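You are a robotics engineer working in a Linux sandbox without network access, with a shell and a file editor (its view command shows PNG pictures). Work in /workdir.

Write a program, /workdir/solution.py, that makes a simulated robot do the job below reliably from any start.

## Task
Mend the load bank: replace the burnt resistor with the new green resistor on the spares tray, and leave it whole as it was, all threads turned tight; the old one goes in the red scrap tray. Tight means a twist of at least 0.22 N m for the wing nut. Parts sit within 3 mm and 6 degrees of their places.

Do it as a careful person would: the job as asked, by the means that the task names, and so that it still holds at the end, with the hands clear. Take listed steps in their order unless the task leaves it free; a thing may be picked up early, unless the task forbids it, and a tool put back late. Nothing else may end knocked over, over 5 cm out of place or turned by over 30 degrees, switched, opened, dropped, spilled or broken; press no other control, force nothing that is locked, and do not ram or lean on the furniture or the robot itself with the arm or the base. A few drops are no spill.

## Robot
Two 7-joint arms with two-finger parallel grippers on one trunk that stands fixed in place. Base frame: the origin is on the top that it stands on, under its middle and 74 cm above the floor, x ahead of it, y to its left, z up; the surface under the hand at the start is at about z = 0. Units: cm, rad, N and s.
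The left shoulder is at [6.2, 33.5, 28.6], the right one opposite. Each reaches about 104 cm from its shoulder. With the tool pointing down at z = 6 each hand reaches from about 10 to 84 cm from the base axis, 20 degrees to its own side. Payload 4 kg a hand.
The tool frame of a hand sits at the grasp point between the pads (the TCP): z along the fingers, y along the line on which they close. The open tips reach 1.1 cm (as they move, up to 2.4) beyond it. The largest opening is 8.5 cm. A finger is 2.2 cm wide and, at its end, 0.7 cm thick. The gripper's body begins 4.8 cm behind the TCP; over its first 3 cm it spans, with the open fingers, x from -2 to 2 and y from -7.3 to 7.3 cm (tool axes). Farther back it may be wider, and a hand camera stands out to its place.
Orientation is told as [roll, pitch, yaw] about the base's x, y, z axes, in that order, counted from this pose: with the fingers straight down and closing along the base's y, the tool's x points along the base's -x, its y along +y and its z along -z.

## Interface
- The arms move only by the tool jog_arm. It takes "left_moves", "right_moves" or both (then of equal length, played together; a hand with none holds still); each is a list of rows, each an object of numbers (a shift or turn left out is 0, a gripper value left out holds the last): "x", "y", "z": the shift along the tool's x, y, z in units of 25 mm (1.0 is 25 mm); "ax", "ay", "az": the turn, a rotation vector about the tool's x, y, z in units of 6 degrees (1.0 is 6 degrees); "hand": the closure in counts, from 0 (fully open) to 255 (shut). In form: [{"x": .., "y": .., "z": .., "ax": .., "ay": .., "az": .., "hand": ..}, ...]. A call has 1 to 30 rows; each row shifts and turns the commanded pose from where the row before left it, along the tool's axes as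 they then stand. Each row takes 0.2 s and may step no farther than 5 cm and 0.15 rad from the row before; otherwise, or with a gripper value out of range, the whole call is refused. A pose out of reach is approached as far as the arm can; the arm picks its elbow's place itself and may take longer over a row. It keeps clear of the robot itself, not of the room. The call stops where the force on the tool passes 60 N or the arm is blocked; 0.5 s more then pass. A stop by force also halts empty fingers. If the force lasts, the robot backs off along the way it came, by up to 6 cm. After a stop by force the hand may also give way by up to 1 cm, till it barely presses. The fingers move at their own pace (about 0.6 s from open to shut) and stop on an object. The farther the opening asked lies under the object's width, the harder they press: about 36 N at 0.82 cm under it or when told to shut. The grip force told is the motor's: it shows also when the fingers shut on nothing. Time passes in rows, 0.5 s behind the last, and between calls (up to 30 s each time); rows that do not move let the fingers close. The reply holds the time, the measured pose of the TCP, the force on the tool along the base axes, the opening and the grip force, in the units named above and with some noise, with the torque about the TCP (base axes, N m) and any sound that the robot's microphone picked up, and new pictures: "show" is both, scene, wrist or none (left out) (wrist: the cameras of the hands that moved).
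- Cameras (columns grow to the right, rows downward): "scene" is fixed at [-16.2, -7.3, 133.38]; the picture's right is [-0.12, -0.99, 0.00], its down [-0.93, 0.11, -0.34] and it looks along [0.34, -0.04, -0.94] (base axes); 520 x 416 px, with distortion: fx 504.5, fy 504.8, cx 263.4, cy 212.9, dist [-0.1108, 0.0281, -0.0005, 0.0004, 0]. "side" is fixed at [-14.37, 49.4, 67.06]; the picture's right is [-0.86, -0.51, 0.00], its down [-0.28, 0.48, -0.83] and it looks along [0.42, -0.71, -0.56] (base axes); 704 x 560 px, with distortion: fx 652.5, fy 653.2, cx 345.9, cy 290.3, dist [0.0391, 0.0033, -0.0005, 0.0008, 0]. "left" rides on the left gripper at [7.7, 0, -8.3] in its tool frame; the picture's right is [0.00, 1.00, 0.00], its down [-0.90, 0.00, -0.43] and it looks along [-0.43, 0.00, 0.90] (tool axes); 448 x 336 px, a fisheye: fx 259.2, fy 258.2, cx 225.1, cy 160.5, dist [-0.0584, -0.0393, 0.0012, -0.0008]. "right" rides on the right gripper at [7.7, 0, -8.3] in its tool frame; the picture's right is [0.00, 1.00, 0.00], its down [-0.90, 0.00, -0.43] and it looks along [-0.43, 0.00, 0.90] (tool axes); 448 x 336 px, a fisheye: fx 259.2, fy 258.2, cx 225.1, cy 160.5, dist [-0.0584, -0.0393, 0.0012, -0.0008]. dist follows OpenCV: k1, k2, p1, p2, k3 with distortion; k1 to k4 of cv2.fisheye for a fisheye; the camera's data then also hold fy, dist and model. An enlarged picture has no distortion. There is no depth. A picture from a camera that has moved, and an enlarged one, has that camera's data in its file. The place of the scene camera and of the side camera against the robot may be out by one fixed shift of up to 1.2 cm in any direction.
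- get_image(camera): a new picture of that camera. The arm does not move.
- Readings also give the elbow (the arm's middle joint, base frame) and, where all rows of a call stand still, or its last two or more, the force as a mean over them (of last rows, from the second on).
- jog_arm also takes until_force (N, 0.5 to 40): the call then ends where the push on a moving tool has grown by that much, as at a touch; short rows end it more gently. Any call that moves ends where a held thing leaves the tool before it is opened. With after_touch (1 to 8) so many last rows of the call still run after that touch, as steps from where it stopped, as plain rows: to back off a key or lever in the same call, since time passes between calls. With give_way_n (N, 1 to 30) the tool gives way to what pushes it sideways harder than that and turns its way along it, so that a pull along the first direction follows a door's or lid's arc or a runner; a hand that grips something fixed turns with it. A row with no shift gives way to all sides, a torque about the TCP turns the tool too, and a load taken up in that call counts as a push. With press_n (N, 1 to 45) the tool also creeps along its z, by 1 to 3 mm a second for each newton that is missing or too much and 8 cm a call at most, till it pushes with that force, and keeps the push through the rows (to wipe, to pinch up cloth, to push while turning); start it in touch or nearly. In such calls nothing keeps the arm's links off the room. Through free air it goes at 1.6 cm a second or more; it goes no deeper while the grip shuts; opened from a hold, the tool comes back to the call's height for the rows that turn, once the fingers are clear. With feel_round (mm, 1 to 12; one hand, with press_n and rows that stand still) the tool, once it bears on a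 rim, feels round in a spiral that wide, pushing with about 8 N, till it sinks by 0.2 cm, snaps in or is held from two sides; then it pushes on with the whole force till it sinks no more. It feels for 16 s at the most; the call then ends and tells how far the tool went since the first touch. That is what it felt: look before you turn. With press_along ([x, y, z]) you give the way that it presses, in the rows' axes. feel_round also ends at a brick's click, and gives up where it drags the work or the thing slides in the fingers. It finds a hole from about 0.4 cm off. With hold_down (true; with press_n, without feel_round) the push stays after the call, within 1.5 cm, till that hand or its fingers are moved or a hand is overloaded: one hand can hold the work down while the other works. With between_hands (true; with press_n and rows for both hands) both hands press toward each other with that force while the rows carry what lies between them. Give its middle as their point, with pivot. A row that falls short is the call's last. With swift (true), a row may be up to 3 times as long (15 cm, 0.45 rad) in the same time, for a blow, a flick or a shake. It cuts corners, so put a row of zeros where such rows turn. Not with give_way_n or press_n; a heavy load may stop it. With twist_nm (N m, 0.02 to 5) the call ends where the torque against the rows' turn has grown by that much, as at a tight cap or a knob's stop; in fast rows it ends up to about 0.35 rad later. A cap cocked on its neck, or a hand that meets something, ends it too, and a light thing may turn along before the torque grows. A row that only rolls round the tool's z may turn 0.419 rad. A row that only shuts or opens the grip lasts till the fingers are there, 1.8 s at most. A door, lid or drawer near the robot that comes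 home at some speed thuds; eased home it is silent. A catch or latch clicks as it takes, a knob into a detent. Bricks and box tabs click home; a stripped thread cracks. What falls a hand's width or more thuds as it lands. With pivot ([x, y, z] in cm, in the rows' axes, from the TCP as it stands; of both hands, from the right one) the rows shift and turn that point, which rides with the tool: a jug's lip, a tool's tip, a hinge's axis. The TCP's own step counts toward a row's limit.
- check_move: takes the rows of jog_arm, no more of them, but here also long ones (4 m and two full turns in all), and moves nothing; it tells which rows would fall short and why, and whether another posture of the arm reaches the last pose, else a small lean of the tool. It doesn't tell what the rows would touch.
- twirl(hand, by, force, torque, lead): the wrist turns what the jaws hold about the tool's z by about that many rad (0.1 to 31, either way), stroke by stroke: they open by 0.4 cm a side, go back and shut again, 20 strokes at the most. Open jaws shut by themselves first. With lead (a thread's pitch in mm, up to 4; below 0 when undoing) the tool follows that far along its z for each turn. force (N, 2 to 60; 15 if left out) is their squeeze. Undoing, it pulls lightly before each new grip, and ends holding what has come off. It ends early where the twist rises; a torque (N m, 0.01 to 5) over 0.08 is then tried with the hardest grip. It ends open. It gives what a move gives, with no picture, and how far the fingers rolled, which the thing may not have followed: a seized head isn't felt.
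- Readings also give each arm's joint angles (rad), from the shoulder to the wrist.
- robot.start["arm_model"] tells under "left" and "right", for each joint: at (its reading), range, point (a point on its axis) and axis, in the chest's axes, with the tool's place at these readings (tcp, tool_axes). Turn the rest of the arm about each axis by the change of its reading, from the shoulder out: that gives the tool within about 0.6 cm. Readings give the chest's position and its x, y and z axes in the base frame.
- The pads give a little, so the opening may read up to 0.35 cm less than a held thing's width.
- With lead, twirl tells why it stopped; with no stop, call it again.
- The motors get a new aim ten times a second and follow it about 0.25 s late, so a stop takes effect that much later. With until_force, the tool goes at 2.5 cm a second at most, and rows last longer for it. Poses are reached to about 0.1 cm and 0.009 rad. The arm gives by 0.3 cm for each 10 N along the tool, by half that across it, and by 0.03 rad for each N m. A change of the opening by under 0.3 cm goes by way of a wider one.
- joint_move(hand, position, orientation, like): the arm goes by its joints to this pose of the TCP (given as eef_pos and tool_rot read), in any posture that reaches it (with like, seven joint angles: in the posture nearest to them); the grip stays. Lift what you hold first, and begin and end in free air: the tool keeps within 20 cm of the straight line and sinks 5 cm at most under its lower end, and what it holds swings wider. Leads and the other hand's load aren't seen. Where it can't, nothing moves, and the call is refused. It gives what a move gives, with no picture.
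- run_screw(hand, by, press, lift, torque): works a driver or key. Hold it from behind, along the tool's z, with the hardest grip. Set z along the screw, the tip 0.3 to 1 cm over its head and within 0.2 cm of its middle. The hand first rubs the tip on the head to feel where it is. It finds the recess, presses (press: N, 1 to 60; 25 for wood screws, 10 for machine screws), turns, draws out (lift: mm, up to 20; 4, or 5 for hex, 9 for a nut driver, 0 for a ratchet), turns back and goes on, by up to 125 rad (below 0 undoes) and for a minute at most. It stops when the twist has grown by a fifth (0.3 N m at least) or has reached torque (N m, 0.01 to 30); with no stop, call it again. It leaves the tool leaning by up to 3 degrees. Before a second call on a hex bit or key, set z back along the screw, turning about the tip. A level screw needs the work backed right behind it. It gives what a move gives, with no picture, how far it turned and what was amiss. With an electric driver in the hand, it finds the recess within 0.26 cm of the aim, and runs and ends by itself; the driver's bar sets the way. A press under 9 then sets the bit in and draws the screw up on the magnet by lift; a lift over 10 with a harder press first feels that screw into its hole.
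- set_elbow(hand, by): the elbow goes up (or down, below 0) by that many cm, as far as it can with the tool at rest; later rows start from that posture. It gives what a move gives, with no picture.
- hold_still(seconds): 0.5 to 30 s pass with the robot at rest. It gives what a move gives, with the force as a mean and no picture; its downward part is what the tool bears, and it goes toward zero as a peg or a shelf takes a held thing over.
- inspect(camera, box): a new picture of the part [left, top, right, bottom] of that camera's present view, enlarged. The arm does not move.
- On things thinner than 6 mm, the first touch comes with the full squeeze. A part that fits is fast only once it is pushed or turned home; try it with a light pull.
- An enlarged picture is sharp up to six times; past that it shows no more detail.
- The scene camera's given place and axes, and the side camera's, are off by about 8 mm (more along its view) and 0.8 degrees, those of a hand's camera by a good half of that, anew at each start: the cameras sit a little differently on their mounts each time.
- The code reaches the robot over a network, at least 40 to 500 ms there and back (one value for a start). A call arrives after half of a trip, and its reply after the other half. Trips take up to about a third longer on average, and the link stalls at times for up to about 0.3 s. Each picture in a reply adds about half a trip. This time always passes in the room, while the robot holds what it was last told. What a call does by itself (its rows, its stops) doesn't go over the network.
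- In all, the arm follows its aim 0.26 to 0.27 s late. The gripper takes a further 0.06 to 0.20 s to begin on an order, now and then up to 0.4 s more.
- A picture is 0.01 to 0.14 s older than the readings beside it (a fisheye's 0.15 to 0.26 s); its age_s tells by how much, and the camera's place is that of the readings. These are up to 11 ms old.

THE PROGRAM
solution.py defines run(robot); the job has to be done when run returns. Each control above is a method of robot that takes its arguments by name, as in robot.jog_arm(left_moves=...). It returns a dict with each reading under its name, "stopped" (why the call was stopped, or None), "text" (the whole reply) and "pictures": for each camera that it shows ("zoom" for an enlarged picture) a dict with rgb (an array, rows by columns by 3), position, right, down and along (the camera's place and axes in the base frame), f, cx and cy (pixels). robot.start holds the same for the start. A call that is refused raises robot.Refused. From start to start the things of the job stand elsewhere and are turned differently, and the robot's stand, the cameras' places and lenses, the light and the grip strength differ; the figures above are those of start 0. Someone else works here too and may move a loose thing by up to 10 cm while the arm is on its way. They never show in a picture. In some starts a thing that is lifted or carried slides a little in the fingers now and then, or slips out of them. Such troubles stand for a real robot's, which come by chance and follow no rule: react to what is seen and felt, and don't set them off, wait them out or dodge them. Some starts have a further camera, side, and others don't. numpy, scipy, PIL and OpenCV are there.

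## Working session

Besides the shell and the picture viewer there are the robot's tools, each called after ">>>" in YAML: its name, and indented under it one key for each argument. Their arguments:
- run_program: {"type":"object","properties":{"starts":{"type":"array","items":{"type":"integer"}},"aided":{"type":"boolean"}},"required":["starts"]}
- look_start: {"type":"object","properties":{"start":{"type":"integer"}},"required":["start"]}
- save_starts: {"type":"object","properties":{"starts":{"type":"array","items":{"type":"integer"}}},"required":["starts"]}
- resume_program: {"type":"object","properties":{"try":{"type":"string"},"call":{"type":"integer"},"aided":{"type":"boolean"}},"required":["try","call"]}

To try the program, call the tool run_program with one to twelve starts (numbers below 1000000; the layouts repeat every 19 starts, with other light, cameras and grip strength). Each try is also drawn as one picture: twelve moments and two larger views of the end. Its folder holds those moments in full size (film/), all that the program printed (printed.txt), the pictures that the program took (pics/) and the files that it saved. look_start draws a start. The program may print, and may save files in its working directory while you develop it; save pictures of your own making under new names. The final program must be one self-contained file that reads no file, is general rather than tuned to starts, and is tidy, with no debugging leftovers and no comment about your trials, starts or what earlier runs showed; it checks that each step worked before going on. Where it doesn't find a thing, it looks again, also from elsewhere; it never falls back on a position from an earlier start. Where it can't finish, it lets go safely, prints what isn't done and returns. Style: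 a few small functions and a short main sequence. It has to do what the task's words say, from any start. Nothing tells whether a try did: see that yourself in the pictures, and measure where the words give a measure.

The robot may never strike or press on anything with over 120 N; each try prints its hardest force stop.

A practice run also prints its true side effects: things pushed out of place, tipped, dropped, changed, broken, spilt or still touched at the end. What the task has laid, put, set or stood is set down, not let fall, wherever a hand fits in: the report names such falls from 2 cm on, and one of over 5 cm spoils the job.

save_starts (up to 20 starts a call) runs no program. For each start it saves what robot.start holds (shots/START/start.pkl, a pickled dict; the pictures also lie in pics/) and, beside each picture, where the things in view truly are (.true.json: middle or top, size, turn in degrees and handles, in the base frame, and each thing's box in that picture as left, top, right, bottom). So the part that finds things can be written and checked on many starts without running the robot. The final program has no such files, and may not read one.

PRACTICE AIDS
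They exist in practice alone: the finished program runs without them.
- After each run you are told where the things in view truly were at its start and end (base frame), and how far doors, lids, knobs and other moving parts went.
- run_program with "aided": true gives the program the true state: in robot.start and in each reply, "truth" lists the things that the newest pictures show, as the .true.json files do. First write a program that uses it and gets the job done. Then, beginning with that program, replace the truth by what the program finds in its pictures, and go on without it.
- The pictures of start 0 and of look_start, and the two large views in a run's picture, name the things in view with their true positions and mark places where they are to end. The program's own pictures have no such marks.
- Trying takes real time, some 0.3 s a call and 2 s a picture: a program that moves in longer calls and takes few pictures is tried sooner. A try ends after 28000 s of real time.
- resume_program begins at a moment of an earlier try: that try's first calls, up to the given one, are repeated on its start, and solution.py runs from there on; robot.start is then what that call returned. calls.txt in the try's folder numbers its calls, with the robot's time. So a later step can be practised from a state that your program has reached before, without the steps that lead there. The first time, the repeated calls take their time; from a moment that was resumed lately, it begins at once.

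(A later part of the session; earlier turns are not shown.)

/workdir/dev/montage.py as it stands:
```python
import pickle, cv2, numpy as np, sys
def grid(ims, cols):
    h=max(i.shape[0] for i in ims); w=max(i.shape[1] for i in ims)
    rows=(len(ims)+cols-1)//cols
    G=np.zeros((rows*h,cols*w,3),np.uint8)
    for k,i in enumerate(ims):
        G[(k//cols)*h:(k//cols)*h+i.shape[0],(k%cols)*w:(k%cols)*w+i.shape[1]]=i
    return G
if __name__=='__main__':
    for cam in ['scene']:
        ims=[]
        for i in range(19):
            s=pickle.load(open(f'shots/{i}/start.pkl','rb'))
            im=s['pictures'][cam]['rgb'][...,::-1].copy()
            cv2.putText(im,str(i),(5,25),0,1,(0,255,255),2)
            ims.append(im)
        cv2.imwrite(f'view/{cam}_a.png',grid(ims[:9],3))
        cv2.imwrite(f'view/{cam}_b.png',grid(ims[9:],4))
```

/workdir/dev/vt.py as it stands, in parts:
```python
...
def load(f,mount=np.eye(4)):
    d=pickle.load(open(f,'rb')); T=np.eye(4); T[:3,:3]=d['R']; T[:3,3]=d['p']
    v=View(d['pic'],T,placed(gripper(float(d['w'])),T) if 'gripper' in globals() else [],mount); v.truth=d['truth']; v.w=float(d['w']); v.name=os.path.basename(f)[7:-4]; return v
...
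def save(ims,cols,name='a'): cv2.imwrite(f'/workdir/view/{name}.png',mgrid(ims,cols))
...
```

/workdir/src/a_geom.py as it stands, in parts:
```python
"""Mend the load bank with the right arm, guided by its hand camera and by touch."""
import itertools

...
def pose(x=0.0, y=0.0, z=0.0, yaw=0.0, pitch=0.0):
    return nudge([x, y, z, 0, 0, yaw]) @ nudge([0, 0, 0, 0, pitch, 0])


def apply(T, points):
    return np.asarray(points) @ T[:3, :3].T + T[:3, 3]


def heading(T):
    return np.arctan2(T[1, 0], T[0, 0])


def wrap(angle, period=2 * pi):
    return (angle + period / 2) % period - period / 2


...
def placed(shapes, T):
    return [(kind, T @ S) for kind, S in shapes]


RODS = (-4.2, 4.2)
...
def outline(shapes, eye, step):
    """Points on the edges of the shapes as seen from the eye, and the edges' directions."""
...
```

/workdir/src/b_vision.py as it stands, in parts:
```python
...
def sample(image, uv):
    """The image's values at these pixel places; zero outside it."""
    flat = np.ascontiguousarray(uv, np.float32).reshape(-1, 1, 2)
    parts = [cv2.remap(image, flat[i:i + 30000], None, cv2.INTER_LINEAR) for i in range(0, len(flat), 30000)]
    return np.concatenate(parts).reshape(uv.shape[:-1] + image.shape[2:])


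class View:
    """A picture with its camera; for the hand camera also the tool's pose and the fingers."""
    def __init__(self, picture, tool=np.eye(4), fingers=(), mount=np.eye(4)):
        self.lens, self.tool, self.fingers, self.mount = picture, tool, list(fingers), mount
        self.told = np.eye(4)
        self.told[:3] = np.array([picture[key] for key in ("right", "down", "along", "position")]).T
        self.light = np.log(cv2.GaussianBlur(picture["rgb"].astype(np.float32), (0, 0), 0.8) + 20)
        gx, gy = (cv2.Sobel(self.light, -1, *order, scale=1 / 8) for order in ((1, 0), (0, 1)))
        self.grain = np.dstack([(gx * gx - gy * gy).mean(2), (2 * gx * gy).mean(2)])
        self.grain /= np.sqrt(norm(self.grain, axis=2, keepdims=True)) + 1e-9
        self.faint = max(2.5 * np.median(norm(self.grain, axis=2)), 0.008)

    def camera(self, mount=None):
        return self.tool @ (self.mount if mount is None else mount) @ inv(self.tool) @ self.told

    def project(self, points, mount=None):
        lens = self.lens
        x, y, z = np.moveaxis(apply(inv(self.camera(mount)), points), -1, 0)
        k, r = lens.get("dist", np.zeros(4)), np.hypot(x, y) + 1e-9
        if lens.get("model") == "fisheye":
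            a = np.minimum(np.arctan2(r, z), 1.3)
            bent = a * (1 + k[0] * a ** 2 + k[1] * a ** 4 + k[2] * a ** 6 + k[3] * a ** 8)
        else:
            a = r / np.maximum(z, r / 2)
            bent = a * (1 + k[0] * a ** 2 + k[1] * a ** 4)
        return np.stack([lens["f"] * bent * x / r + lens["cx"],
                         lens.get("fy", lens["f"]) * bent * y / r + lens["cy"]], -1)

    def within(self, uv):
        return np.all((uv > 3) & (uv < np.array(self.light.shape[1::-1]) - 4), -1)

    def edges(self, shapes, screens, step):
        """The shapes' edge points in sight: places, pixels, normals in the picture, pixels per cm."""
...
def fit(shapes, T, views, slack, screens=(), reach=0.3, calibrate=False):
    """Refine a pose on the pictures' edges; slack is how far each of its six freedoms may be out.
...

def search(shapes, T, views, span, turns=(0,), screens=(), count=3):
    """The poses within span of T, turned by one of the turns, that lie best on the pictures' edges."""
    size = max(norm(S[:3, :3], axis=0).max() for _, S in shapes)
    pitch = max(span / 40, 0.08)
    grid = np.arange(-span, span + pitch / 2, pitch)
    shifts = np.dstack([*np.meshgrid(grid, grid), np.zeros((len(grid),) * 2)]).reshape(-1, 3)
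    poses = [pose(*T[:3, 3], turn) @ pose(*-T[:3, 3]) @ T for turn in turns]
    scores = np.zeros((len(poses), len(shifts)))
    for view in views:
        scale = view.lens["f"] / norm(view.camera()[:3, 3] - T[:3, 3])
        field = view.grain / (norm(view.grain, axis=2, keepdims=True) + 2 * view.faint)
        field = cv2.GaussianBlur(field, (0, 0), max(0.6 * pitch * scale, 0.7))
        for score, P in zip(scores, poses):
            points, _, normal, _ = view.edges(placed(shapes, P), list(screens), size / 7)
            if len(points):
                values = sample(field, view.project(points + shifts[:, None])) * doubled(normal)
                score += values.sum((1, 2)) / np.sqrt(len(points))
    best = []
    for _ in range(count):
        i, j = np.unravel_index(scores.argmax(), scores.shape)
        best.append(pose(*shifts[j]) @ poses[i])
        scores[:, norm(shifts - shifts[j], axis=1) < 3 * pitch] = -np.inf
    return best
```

View /workdir/view/a.png

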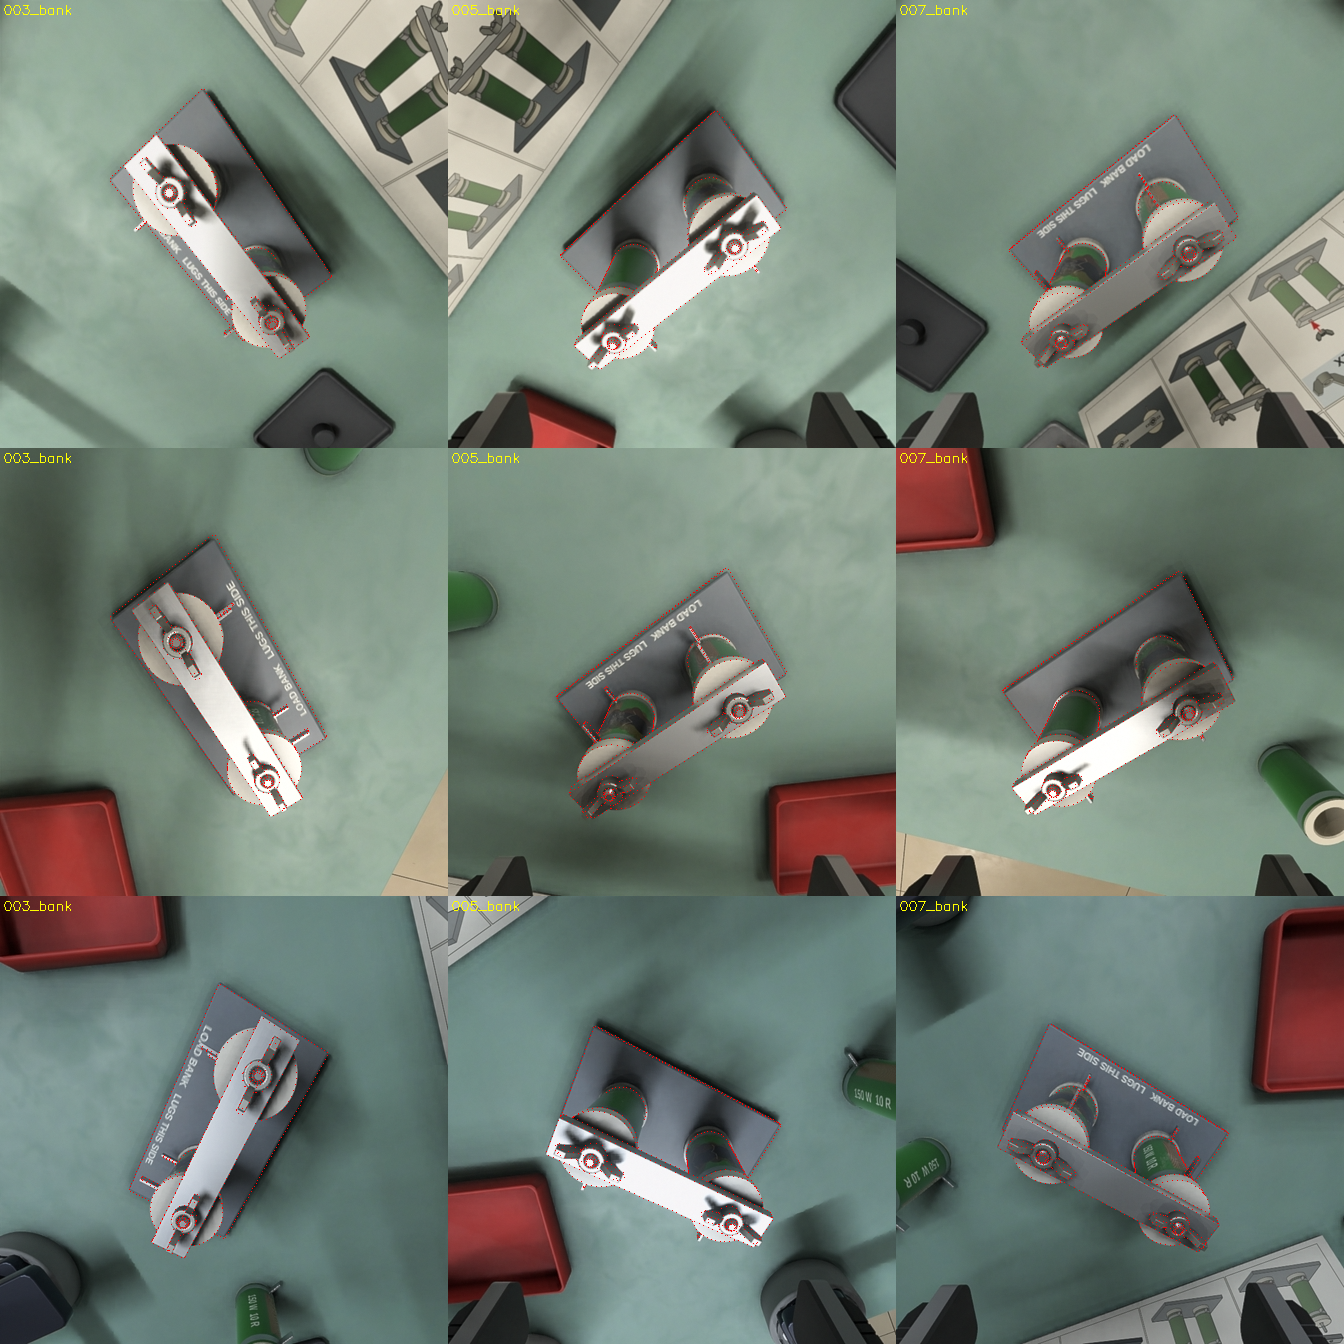

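```bash
cd /workdir; cat > dev/t3.py <<'EOF'
from vt import *
def chroma(rgb):
    l=np.log(cv2.GaussianBlur(rgb.astype(np.float32),(0,0),1.0)+5); return l[...,[0,2]]-l[...,[1]], l[...,1]
def mat(rgb):
    c,l=chroma(rgb); sel=(c.mean(2)<-0.1)&(l>3.8); m=np.median(c[sel],0)
    for i in range(3): m=np.median(c[(norm(c-m,axis=2)<0.07)&(l>3.8)],0)
    return m,np.median(l[norm(c-m,axis=2)<0.07])
ims=[]
pics=[pickle.load(open(f'/workdir/shots/{s}/start.pkl','rb'))['pictures'] for s in range(19)]
L=[pics[s]['scene']['rgb'] for s in (0,2,10,17)]+[pickle.load(open(f,'rb'))['pic']['rgb'] for s in (0,12,13) for f in glob.glob(f'/workdir/runs/007_start{s}/*004_full.pkl')]+[pics[s]['right']['rgb'] for s in (3,8,15,18,11)]
for rgb in L:
    c,l=chroma(rgb); m,lm=mat(rgb); d=c-m; print(m,lm)
    im=rgb[...,::-1].copy(); r=norm(d,axis=2)
    im[r<0.07]=(255,200,0); im[(r>=0.07)&(r<0.11)]=(255,0,0); im[(d[...,1]<-0.25)&(d[...,0]<0)]=(0,255,0); im[d[...,0]>0.9]=(255,0,255)
    ims.append(im)
save(ims,4)
EOF
cd dev; python3 t3.py
```

```text
[-0.167 -0.117] 5.066634
[-0.187 -0.047] 4.811268
[-0.184 -0.046] 4.9929895
[-0.106 -0.106] 5.122204
[-0.145 -0.104] 5.0705833
[-0.159 -0.117] 4.987815
[-0.221 -0.033] 4.7575364
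[-0.229 -0.085] 4.9729996
[-0.199 -0.064] 5.006436
[-0.117 -0.118] 5.018134
[-0.181 -0.076] 5.008022
[-0.153 -0.141] 5.0166535
```

View /workdir/view/a.png

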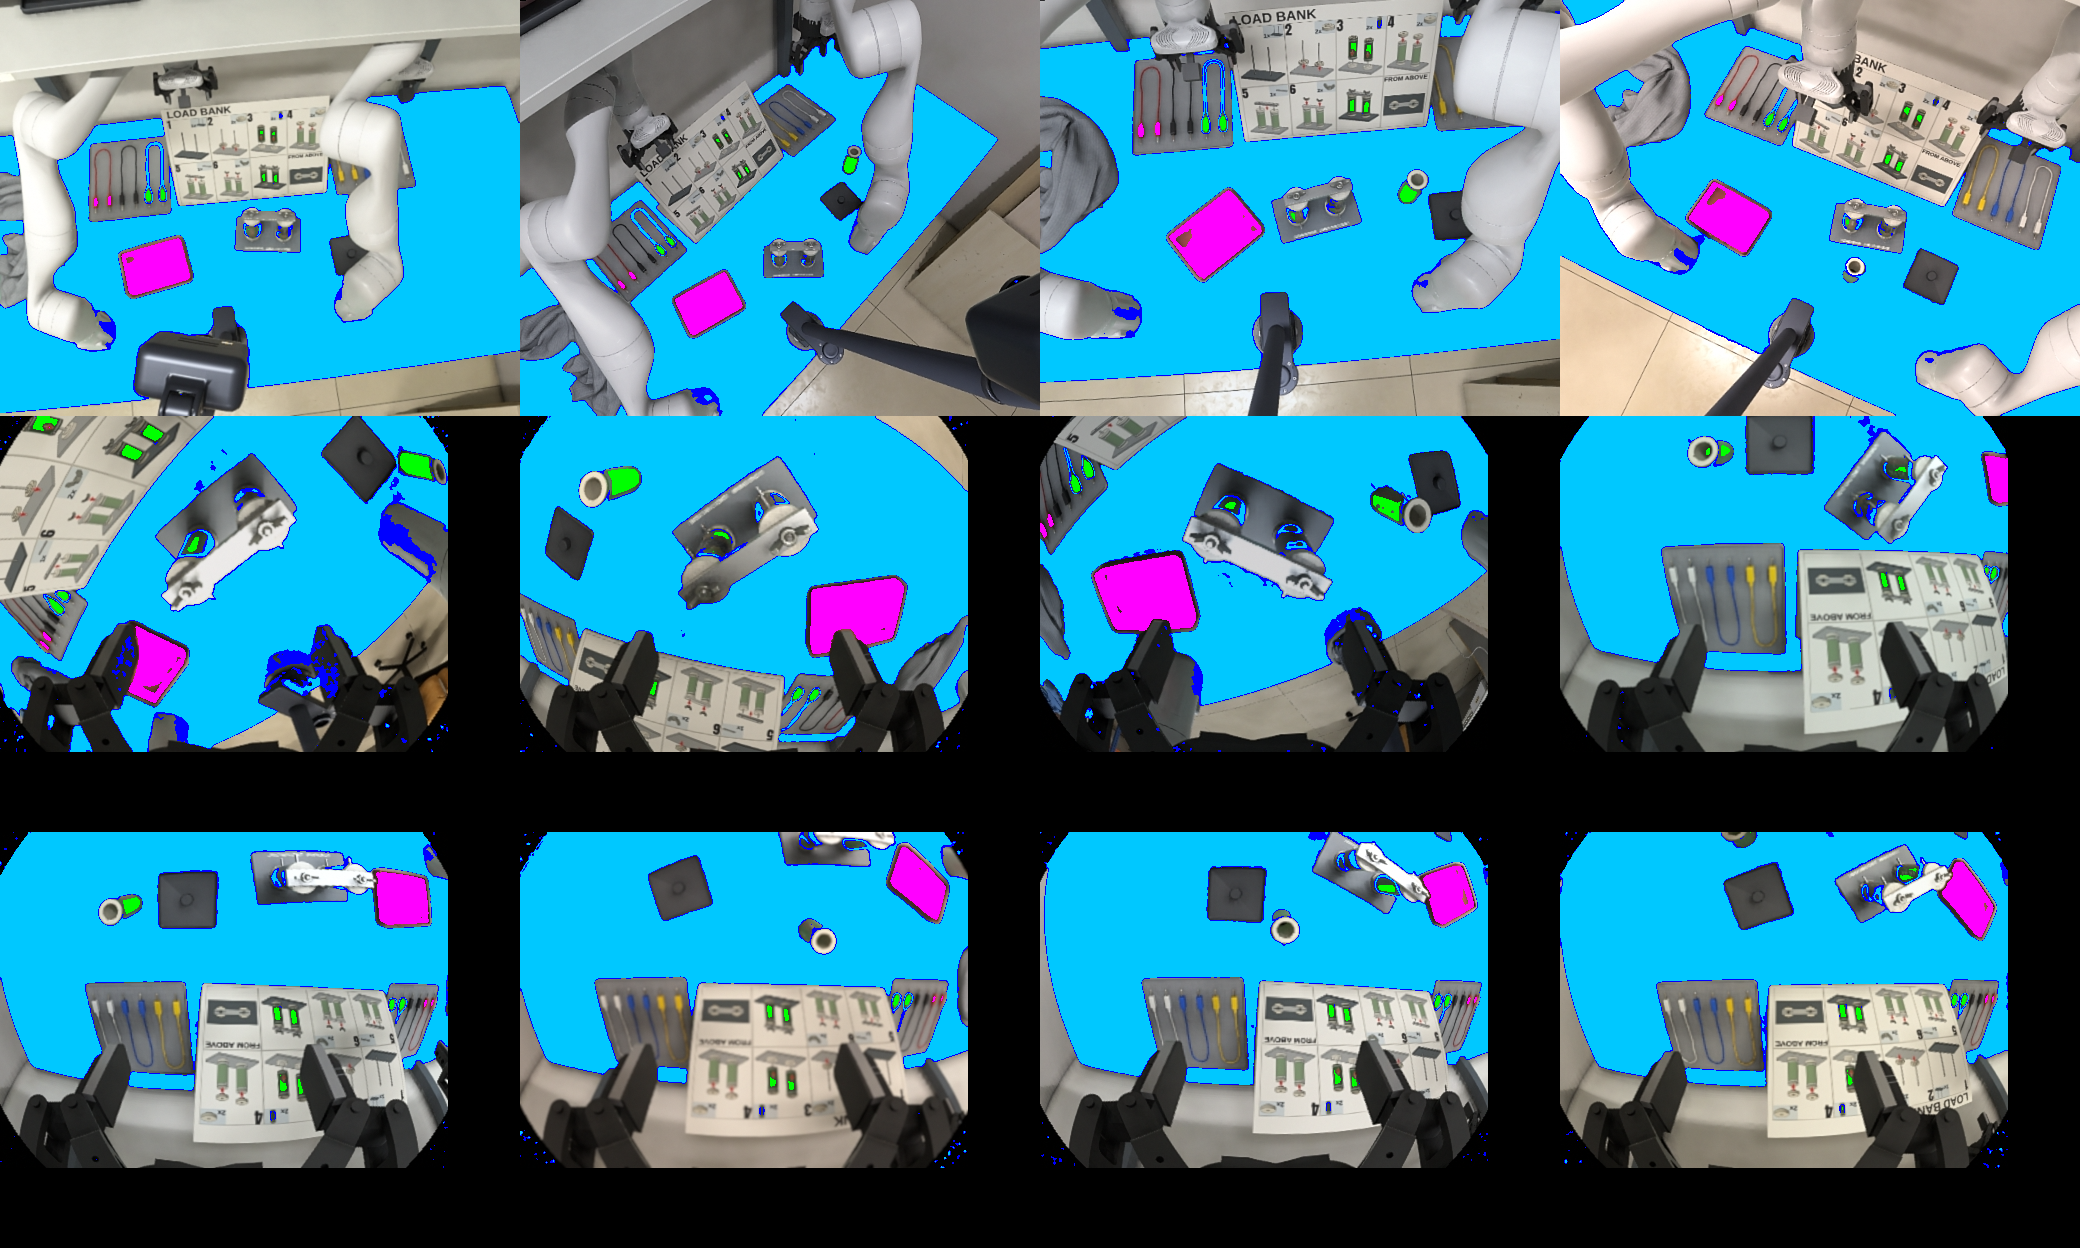

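>>> save_starts:
  starts: [19,20,21,22,23,24,25,26,27,28,29,30,31,32,33,34,35,36,37,38]

```text
shots/19: start.pkl, pics/000_scene.true.json, pics/000_right.true.json, pics/000_left.true.json, pics/000_side.true.json
shots/20: start.pkl, pics/000_scene.true.json, pics/000_right.true.json, pics/000_left.true.json, pics/000_side.true.json
shots/21: start.pkl, pics/000_scene.true.json, pics/000_right.true.json, pics/000_left.true.json, pics/000_side.true.json
shots/22: start.pkl, pics/000_scene.true.json, pics/000_right.true.json, pics/000_left.true.json, pics/000_side.true.json
shots/23: start.pkl, pics/000_scene.true.json, pics/000_right.true.json, pics/000_left.true.json, pics/000_side.true.json
shots/24: start.pkl, pics/000_scene.true.json, pics/000_right.true.json, pics/000_left.true.json, pics/000_side.true.json
shots/25: start.pkl, pics/000_scene.true.json, pics/000_right.true.json, pics/000_left.true.json, pics/000_side.true.json
shots/26: start.pkl, pics/000_scene.true.json, pics/000_right.true.json, pics/000_left.true.json, pics/000_side.true.json
shots/27: start.pkl, pics/000_scene.true.json, pics/000_right.true.json, pics/000_left.true.json, pics/000_side.true.json
shots/28: start.pkl, pics/000_scene.true.json, pics/000_right.true.json, pics/000_left.true.json, pics/000_side.true.json
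shots/29: start.pkl, pics/000_scene.true.json, pics/000_right.true.json, pics/000_left.true.json, pics/000_side.true.json
shots/30: start.pkl, pics/000_scene.true.json, pics/000_right.true.json, pics/000_left.true.json, pics/000_side.true.json
shots/31: start.pkl, pics/000_scene.true.json, pics/000_right.true.json, pics/000_left.true.json, pics/000_side.true.json
shots/32: start.pkl, pics/000_scene.true.json, pics/000_right.true.json, pics/000_left.true.json, pics/000_side.true.json
shots/33: start.pkl, pics/000_scene.true.json, pics/000_right.true.json, pics/000_left.true.json, pics/000_side.true.json
shots/34: start.pkl, pics/000_scene.true.json, pics/000_right.true.json, pics/000_left.true.json, pics/000_side.true.json
shots/35: start.pkl, pics/000_scene.true.json, pics/000_right.true.json, pics/000_left.true.json, pics/000_side.true.json
shots/36: start.pkl, pics/000_scene.true.json, pics/000_right.true.json, pics/000_left.true.json, pics/000_side.true.json
shots/37: start.pkl, pics/000_scene.true.json, pics/000_right.true.json, pics/000_left.true.json, pics/000_side.true.json
shots/38: start.pkl, pics/000_scene.true.json, pics/000_right.true.json, pics/000_left.true.json, pics/000_side.true.json
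```

```bash
cd /workdir; python3 - <<'EOF'
import re
s=open('src/b_vision.py').read()
s=s.replace('''        self.faint = max(2.5 * np.median(norm(self.grain, axis=2)), 0.008)
''','''        self.faint = max(2.5 * np.median(norm(self.grain, axis=2)), 0.008)

    @functools.cached_property
    def colours(self):
        """Masks of the colours that matter, judged against the mat; "any" is what the hand leaves in sight."""
        light = np.log(cv2.GaussianBlur(self.lens["rgb"].astype(np.float32), (0, 0), 1.0) + 5)
        tint, level = light[..., [0, 2]] - light[..., [1]], light[..., 1]
        votes, *bins = np.histogram2d(*tint.reshape(-1, 2).T, 50, [(-0.4, 0.1)] * 2,
                                      weights=((level > 4) * np.clip(-tint.mean(2), 0, 0.12) ** 3).ravel())
        peak = np.unravel_index(cv2.GaussianBlur(votes, (0, 0), 1.5).argmax(), votes.shape)
        tint -= [bins[0][peak[0]] + 0.005, bins[1][peak[1]] + 0.005]
        mat = (norm(tint, axis=2) < 0.08) & (level > 3.4)
        red, green = tint[..., 0] > 0.7, (tint[..., 0] < 0.05) & (tint[..., 1] < -0.15)
        grey, level = ~(mat | red | green), level - np.median(level[mat])
        sight = (light.max(2) > 2.8).astype(np.float32)
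        for shape in self.fingers:
            corners = self.project(outline([shape], self.camera()[:3, 3], 0.5)[0])
            cv2.fillConvexPoly(sight, cv2.convexHull(np.clip(corners, -2000, 2000).astype(np.int32)), 0)
        masks = dict(any=1, mat=mat, red=red, not_red=~red, green=green,
                     dark=grey & (level < 0.05), pale=grey & (level > -0.2))
        return {name: mask * sight for name, mask in masks.items()}
''')
s=s.replace('''def search(''','''def lattice(half_x, half_y, pitch, z=0.0):
    x, y = (np.arange(-(half // pitch), half // pitch + 1) * pitch for half in (half_x, half_y))
    return np.array([(a, b, z) for a in x for b in y])


def border(half_x, half_y, z=0.0):
    return np.array([(half_x * a, half_y * b, z) for a, b, _ in lattice(1, 1, 0.5) if max(abs(a), abs(b)) == 1])


def circle(radius, z, x=0.0):
    return np.array([(x + radius * cos(a), radius * sin(a), z) for a in np.arange(8) * pi / 4])


def share(views, colour, points):
    """The share of the points (last but one axis) in sight that show this colour."""
    hits, seen = 0, 0.1 * points.shape[-2]
    for view in views:
        uv = view.project(points)
        hits, seen = hits + sample(view.colours[colour], uv).sum(-1), seen + sample(view.colours["any"], uv).sum(-1)
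    return hits / seen


def spot(cues, views, places, turns=(0,)):
    """The pose at one of the places where a thing's colours are best met, and how well (0 to 1)."""
    scores = np.array([np.prod([share(views, colour, apply(pose(yaw=turn), points) + places[:, None])
                                for colour, points in cues], 0) for turn in turns])
    i, j = np.unravel_index(scores.argmax(), scores.shape)
    return pose(*places[j], turns[i]), scores[i, j] ** (1 / len(cues))


BANK_CUES = [("dark", border(8, 4, 1.3)), ("mat", border(10.5, 6.5)),
             ("pale", np.vstack([circle(1.6, 14.5, x) for x in RODS]))]
TRAY_CUES = [("red", border(7.3, 4.8, 3.5)), ("not_red", border(10.5, 8, 3.5))]
SPARE_CUES = [("pale", circle(1.7, 11)), ("green", np.array([(0, 0, z) for z in (2, 3.5, 5, 6.5)])),
              ("mat", circle(5, 0))]


def search(''')
s=s.replace('''    grid = np.arange(-span, span + pitch / 2, pitch)
    shifts = np.dstack([*np.meshgrid(grid, grid), np.zeros((len(grid),) * 2)]).reshape(-1, 3)
''','''    shifts = lattice(span, span, pitch)
''')
open('src/b_vision.py','w').write(s)
s=open('src/a_geom.py').read().replace("import itertools","import functools\nimport itertools"); open('src/a_geom.py','w').write(s)
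EOF
cat >> dev/vt.py <<'EOF'
def shot(s):
    st=pickle.load(open(f'/workdir/shots/{s}/start.pkl','rb')); T={}
    for f in glob.glob(f'/workdir/shots/{s}/pics/*.true.json'):
        for t in json.load(open(f))['things']:
            if t['name']=='green resistor' and t['centre'][2]>6: continue
            T[t['name']]=t
    return st,T
EOF
cat > dev/t4.py <<'EOF'
from vt import *
for s in range(39):
    st,T=shot(s); v=View(st['pictures']['scene']); t0=time.time()
    places=lattice(45,80,1.5)+[45,0,0]; turns=np.arange(0,pi,pi/12)
    P,q=spot(BANK_CUES,[v],places,turns); b=T['load bank base']
    P2,q2=spot(BANK_CUES,[v],places[norm(places-P[:3,3],axis=1)>10],turns)
    R,qr=spot(TRAY_CUES,[v],places,turns); r=T['red scrap tray inside']
    print(s,list(st['pictures']).count('side'),np.round(b['centre'][:2]),'bank err',np.round(P[:2,3]-b['centre'][:2],1),round(np.degrees(wrap(heading(P)-np.radians(b['yaw']),pi))),'q %.2f next %.2f'%(q,q2),'tray',np.round(R[:2,3]-r['top'][:2],1),'%.2f'%qr,'%.1fs'%(time.time()-t0))
EOF
cd dev; python3 t4.py
```

```text
0 1 [ 28. -14.] bank err [-2.1  0.2] -6 q 0.78 next 0.64 tray [-2.2  0.7] 0.91 2.7s
1 1 [ 23. -12.] bank err [-0.3  2.7] 0 q 0.85 next 0.68 tray [0.2 2.4] 0.91 1.9s
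2 1 [ 16. -13.] bank err [ 0.2 -0.9] 0 q 0.80 next 0.70 tray [-0.7 -1.6] 0.91 1.7s
3 1 [ 31. -14.] bank err [1.8 1.8] 5 q 0.72 next 0.71 tray [ 0.9 -0.3] 0.91 1.9s
4 1 [ 28. -17.] bank err [ 1.8 -0.8] 3 q 0.77 next 0.72 tray [ 2.  -0.7] 0.91 2.6s
5 1 [27. -5.] bank err [0.2 0.5] 7 q 0.79 next 0.65 tray [ 1.2 -1.2] 0.91 2.8s
6 1 [ 24. -12.] bank err [0.1 0.3] -7 q 0.84 next 0.70 tray [-0.5 -1.4] 0.91 2.2s
7 1 [ 17. -13.] bank err [1.4 0.6] 0 q 0.86 next 0.66 tray [1.7 0.5] 0.91 1.7s
8 1 [21. -8.] bank err [ 1.7 -1.4] 8 q 0.82 next 0.70 tray [ 0.3 -1.4] 0.91 2.1s
9 1 [ 23. -11.] bank err [-0.2 -0.9] -1 q 0.91 next 0.66 tray [ 0.4 -1.7] 0.88 1.8s
10 1 [ 25. -10.] bank err [0.5 0.9] 5 q 0.78 next 0.70 tray [0.9 0. ] 0.89 2.5s
11 1 [ 21. -14.] bank err [-0.2 -2.2] -3 q 0.76 next 0.68 tray [ 0.2 -2.1] 0.79 1.9s
12 1 [ 54. -60.] bank err [1.8 1.2] -4 q 0.81 next 0.67 tray [ 1.5 -0.8] 0.90 1.7s
13 1 [24.  5.] bank err [-0.4 -0.3] -6 q 0.83 next 0.66 tray [-1.  -0.3] 0.90 1.7s
14 1 [ 16. -13.] bank err [-10.3  51.8] -40 q 0.73 next 0.72 tray [-1.9  0.2] 0.91 1.8s
15 1 [13. -7.] bank err [0.1 0.8] 8 q 0.81 next 0.70 tray [0.3 0.6] 0.90 1.7s
16 1 [ 17. -14.] bank err [-0.3  1.8] 4 q 0.86 next 0.65 tray [-0.9  1.9] 0.91 2.3s
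17 1 [31. -6.] bank err [-0.6  0.5] 2 q 0.72 next 0.72 tray [0.3 1.2] 0.89 2.7s
18 1 [ 19. -16.] bank err [ 0.1 -1.7] -6 q 0.77 next 0.73 tray [-0.7 -0.9] 0.91 2.2s
19 1 [ 28. -14.] bank err [30.9 39.2] 9 q 0.74 next 0.74 tray [ 2.4 -2.3] 0.60 2.6s
20 1 [ 23. -12.] bank err [-0.3  1.2] 0 q 0.84 next 0.73 tray [ 0.2 -0.6] 0.91 2.6s
21 1 [ 16. -13.] bank err [-10.3 -26.4] 45 q 0.74 next 0.71 tray [ 0.8 -1.6] 0.80 2.4s
22 1 [ 31. -14.] bank err [ 3.3 66.3] -25 q 0.71 next 0.70 tray [ 0.9 -0.3] 0.91 2.7s
23 1 [ 28. -17.] bank err [ 0.3 -0.8] 3 q 0.81 next 0.64 tray [ 0.5 -0.7] 0.91 3.4s
24 1 [27. -5.] bank err [0.2 2. ] -8 q 0.77 next 0.72 tray [-0.3  1.8] 0.91 2.9s
25 1 [ 24. -12.] bank err [16.6 57.3] 83 q 0.71 next 0.70 tray [ 1.  -1.4] 0.91 2.7s
26 1 [ 17. -13.] bank err [-0.1  0.6] 0 q 0.85 next 0.71 tray [-1.3  0.5] 0.91 3.0s
27 1 [21. -8.] bank err [1.7 1.6] 8 q 0.76 next 0.68 tray [0.3 0.1] 0.91 3.3s
28 1 [ 23. -11.] bank err [-1.7  0.6] -1 q 0.79 next 0.69 tray [-1.1 -0.2] 0.91 2.9s
29 1 [ 25. -10.] bank err [36.5 30.9] -10 q 0.74 next 0.71 tray [-2.1  1.5] 0.69 2.9s
30 1 [ 21. -14.] bank err [-0.2 -0.7] -3 q 0.74 next 0.69 tray [ 0.2 -0.6] 0.91 2.8s
31 1 [ 54. -60.] bank err [ 0.3 -0.3] -4 q 0.85 next 0.63 tray [ 0.  -0.8] 0.89 2.7s
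32 1 [24.  5.] bank err [ 1.1 -0.3] -6 q 0.76 next 0.75 tray [ 0.5 -0.3] 0.81 2.6s
33 1 [ 16. -13.] bank err [-1.3  0.8] 5 q 0.82 next 0.64 tray [-1.9  0.2] 0.91 2.4s
34 1 [13. -7.] bank err [ 0.1 -0.7] -8 q 0.79 next 0.65 tray [ 0.3 -0.9] 0.90 2.0s
35 1 [ 17. -14.] bank err [-0.3  0.3] 4 q 0.80 next 0.67 tray [-0.9 -1.1] 0.91 2.5s
36 1 [31. -6.] bank err [-2.1  0.5] 2 q 0.74 next 0.70 tray [-2.7  1.2] 0.85 2.4s
37 1 [ 19. -16.] bank err [ 3.1 -0.2] -6 q 0.80 next 0.70 tray [2.3 0.6] 0.91 2.5s
38 1 [ 28. -14.] bank err [ 0.9 -1.3] -6 q 0.69 next 0.64 tray [ 0.8 -0.8] 0.90 2.6s
```

```bash
cd /workdir; python3 - <<'EOF'
s=open('src/b_vision.py').read()
a=s.index('def spot('); b=s.index('BANK_CUES')
s=s[:a]+'''def peaks(scores, places, apart, count):
    """The (row, column) of the highest scores whose places (columns) lie apart."""
    for _ in range(count):
        i, j = np.unravel_index(scores.argmax(), scores.shape)
        yield i, j
        scores[:, norm(places - places[j], axis=1) < apart] = -np.inf


def spot(cues, views, places, turns=(0,), count=1):
    """The poses at these places where a thing's colours are met best, each with its score (0 to 1)."""
    scores = np.array([np.prod([share(views, colour, apply(pose(yaw=turn), points) + places[:, None])
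                                for colour, points in cues], 0) for turn in turns])
    return [(scores[i, j] ** (1 / len(cues)), pose(*places[j], turns[i])) for i, j in peaks(scores, places, 6, count)]


'''+s[b:]
a=s.index('    best = []\n')
s=s[:a]+'''    return [pose(*shifts[j]) @ poses[i] for i, j in peaks(scores, shifts, 3 * pitch, count)]
'''
s=s.replace('''    pitch = max(span / 40, 0.08)
''','''    scales = [view.lens["f"] / norm(view.camera()[:3, 3] - T[:3, 3]) for view in views]
    pitch = max(span / 40, 0.08, 1 / max(scales))
''').replace('''    for view in views:
        scale = view.lens["f"] / norm(view.camera()[:3, 3] - T[:3, 3])
''','''    for view, scale in zip(views, scales):
''')
open('src/b_vision.py','w').write(s)
EOF
cat > dev/t4.py <<'EOF'
from vt import *
M=BASE[:1]+placed(BAR[:1],pose(z=14.5))
for x in RODS: M=M+placed(BUSH[:1],pose(x,0,12.7))+placed(RESISTOR[:1],pose(x,0,2.4,-pi/2))
for s in [3,14,17,19,21,22,25,29,32,38,11,18]:
    st,T=shot(s); v=View(st['pictures']['scene']); t0=time.time()
    places=lattice(45,80,1.5)+[45,0,0]; turns=np.arange(0,pi,pi/12); b=T['load bank base']; out=[]
    for q,P in spot(BANK_CUES,[v],places,turns,5):
        P=search(M,P,[v],3,np.arange(-3,4)*.07,count=1)[0]; P,e=fit(M,P,[v],[1,1,0,0,0,.1])
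        out.append('%s%.2f/%.2f'%('*' if norm(P[:2,3]-b['centre'][:2])<4 else '',q,e))
    print(s,out,'%.1fs'%(time.time()-t0))
EOF
cd dev; python3 t4.py
```

```text
3 ['*0.72/0.64', '0.71/0.30', '0.65/0.16', '0.64/0.22', '0.64/0.21'] 3.4s
14 ['0.73/0.20', '*0.72/0.60', '0.65/0.16', '0.64/0.15', '0.64/0.31'] 3.2s
17 ['*0.72/0.61', '0.72/0.26', '0.71/0.21', '0.69/0.20', '0.66/0.18'] 3.7s
19 ['0.74/0.21', '0.74/0.23', '*0.68/0.80', '0.68/0.25', '0.67/0.14'] 3.4s
21 ['0.74/0.31', '*0.71/0.77', '0.68/0.37', '0.68/0.30', '0.64/0.21'] 3.3s
22 ['0.71/0.21', '*0.70/0.66', '0.66/0.25', '0.63/0.41', '0.62/0.20'] 3.3s
25 ['0.71/0.28', '*0.70/0.62', '0.63/0.26', '0.61/0.23', '0.60/0.26'] 4.4s
29 ['0.74/0.25', '0.71/0.32', '0.71/0.22', '0.69/0.19', '0.68/0.27'] 5.3s
32 ['*0.76/0.69', '0.75/0.32', '0.65/0.40', '0.61/0.36', '0.60/0.20'] 4.3s
38 ['*0.69/0.72', '0.64/0.34', '0.63/0.19', '0.63/0.19', '0.63/0.43'] 4.0s
11 ['*0.76/0.67', '0.68/0.26', '0.58/0.24', '0.56/0.23', '0.55/0.26'] 5.3s
18 ['*0.77/0.61', '0.73/0.24', '0.67/0.18', '0.67/0.25', '0.65/0.23'] 5.5s
```

```bash
cd /workdir; cat > dev/t5.py <<'EOF'
from vt import *
ims=[]
for s in [29,19]:
    st,T=shot(s); v=View(st['pictures']['scene']); im=v.lens['rgb'][...,::-1].copy(); ims.append(im.copy()); c=v.colours
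    im[c['dark']>0]=(80,0,0); im[c['pale']>0]=(255,255,255); im[c['dark']*c['pale']>0]=(255,128,128); im[c['mat']>0]=(0,128,0); im[c['red']>0]=(0,0,255); im[c['green']>0]=(0,255,0); ims.append(im)
save(ims,4)
EOF
cd dev; python3 t5.py
```

```text
(no output)
```

View /workdir/view/a.png

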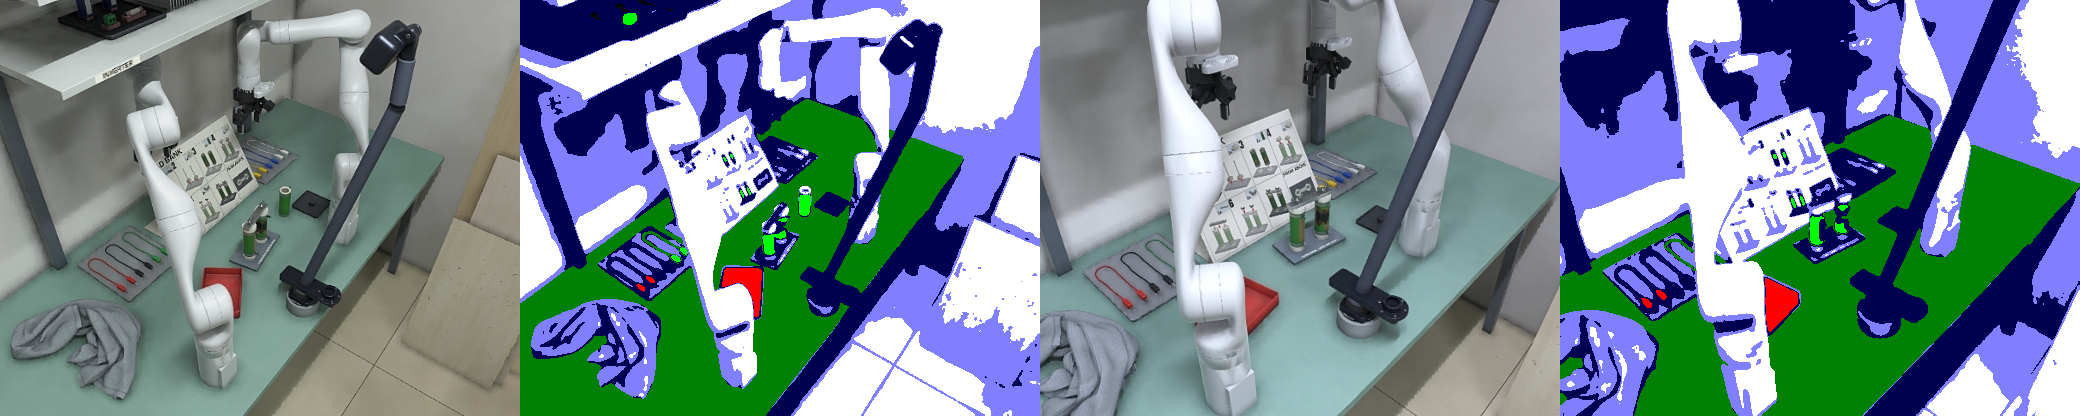

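```bash
cd /workdir; python3 - <<'EOF'
s=open('src/b_vision.py').read()
s=s.replace('''BANK_CUES = [("dark", border(8, 4, 1.3)), ("mat", border(10.5, 6.5)),
             ("pale", np.vstack([circle(1.6, 14.5, x) for x in RODS]))]''','''BANK_CUES = [("dark", border(8, 4, 1.3)), ("mat", border(10.5, 6.5)), ("mat", border(12, 8)),
             ("grey", np.vstack([circle(1.2, 14.5, x) for x in RODS]))]''')
s=s.replace("green=green,\n","green=green, grey=grey,\n")
open('src/b_vision.py','w').write(s)
EOF
cat > dev/t4.py <<'EOF'
from vt import *
M=BASE[:1]+placed(BAR[:1],pose(z=14.5))
for x in RODS: M=M+placed(BUSH[:1],pose(x,0,12.7))+placed(RESISTOR[:1],pose(x,0,2.4,-pi/2))
for s in map(int,sys.argv[1:]):
    st,T=shot(s); res=[]
    for cam in ('scene','side'):
        v=View(st['pictures'][cam]); t0=time.time()
        places=lattice(45,80,1.5)+[45,0,0]; turns=np.arange(0,pi,pi/12); b=T['load bank base']; good=[]; bad=[0]
        for i,(q,P) in enumerate(spot(BANK_CUES,[v],places,turns,6)):
            P=search(M,P,[v],3,np.arange(-3,4)*.07,count=1)[0]; P,e=fit(M,P,[v],[1,1,0,0,0,.1])
            if norm(P[:2,3]-b['centre'][:2])<5: good.append('#%d %.2f'%(i,e))
            else: bad.append(e)
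        res.append(f'{cam} {good} bad {max(bad):.2f}')
    print(s,*res)
EOF
cd dev; (OMP_NUM_THREADS=1 python3 t4.py $(seq 0 19) > /tmp/o1 &  OMP_NUM_THREADS=1 python3 t4.py $(seq 20 38) > /tmp/o2; wait); cat /tmp/o1 /tmp/o2
```

```text
0 scene ['#0 0.61', '#1 0.34'] bad 0.28 side ['#0 0.70'] bad 0.22
1 scene ['#0 0.64'] bad 0.28 side ['#0 0.75'] bad 0.32
2 scene ['#0 0.66', '#3 0.30'] bad 0.41 side ['#0 0.62'] bad 0.27
3 scene ['#0 0.64', '#5 0.28'] bad 0.29 side ['#0 0.75'] bad 0.29
4 scene ['#0 0.63'] bad 0.35 side ['#0 0.75'] bad 0.36
5 scene ['#0 0.65'] bad 0.46 side ['#0 0.73'] bad 0.30
6 scene ['#0 0.64'] bad 0.38 side ['#0 0.57'] bad 0.28
7 scene ['#0 0.62'] bad 0.34 side ['#0 0.73'] bad 0.29
8 scene ['#0 0.57'] bad 0.25 side ['#0 0.79'] bad 0.30
9 scene ['#0 0.72'] bad 0.32 side ['#0 0.78'] bad 0.27
10 scene ['#0 0.62'] bad 0.25 side ['#0 0.78'] bad 0.30
11 scene ['#0 0.67'] bad 0.30 side ['#0 0.67'] bad 0.35
12 scene ['#0 0.66', '#4 0.33'] bad 0.31 side ['#0 0.70'] bad 0.37
13 scene ['#0 0.66'] bad 0.24 side ['#0 0.61'] bad 0.23
14 scene ['#0 0.60'] bad 0.28 side [] bad 0.33
15 scene ['#0 0.62'] bad 0.26 side ['#0 0.65'] bad 0.34
16 scene ['#0 0.70'] bad 0.33 side ['#0 0.65'] bad 0.22
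17 scene ['#0 0.61', '#3 0.34'] bad 0.29 side [] bad 0.23
18 scene ['#0 0.61', '#2 0.30'] bad 0.41 side ['#0 0.74'] bad 0.37
19 scene ['#0 0.80'] bad 0.28 side ['#1 0.59'] bad 0.25
20 scene ['#0 0.63'] bad 0.28 side ['#0 0.73'] bad 0.31
21 scene ['#0 0.77'] bad 0.37 side ['#0 0.65'] bad 0.41
22 scene ['#0 0.66'] bad 0.37 side ['#0 0.74'] bad 0.31
23 scene ['#0 0.66', '#3 0.26'] bad 0.38 side ['#0 0.77', '#5 0.37'] bad 0.18
24 scene ['#0 0.63'] bad 0.26 side ['#0 0.55'] bad 0.31
25 scene ['#0 0.62'] bad 0.38 side ['#0 0.67'] bad 0.25
26 scene ['#0 0.66'] bad 0.34 side ['#0 0.58'] bad 0.27
27 scene ['#0 0.65'] bad 0.28 side ['#0 0.55'] bad 0.27
28 scene ['#0 0.63'] bad 0.33 side ['#0 0.71'] bad 0.21
29 scene ['#0 0.74'] bad 0.38 side ['#0 0.69'] bad 0.29
30 scene ['#0 0.69'] bad 0.24 side ['#0 0.70'] bad 0.24
31 scene ['#0 0.65'] bad 0.42 side ['#1 0.71'] bad 0.35
32 scene ['#0 0.69'] bad 0.29 side ['#0 0.75'] bad 0.30
33 scene ['#0 0.71'] bad 0.43 side ['#1 0.52'] bad 0.21
34 scene ['#0 0.67'] bad 0.34 side ['#1 0.71'] bad 0.33
35 scene ['#0 0.56'] bad 0.34 side ['#0 0.58'] bad 0.26
36 scene ['#0 0.72'] bad 0.36 side [] bad 0.35
37 scene ['#0 0.64', '#2 0.25'] bad 0.38 side ['#0 0.77'] bad 0.36
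38 scene ['#0 0.72', '#2 0.31'] bad 0.43 side [] bad 0.40
```

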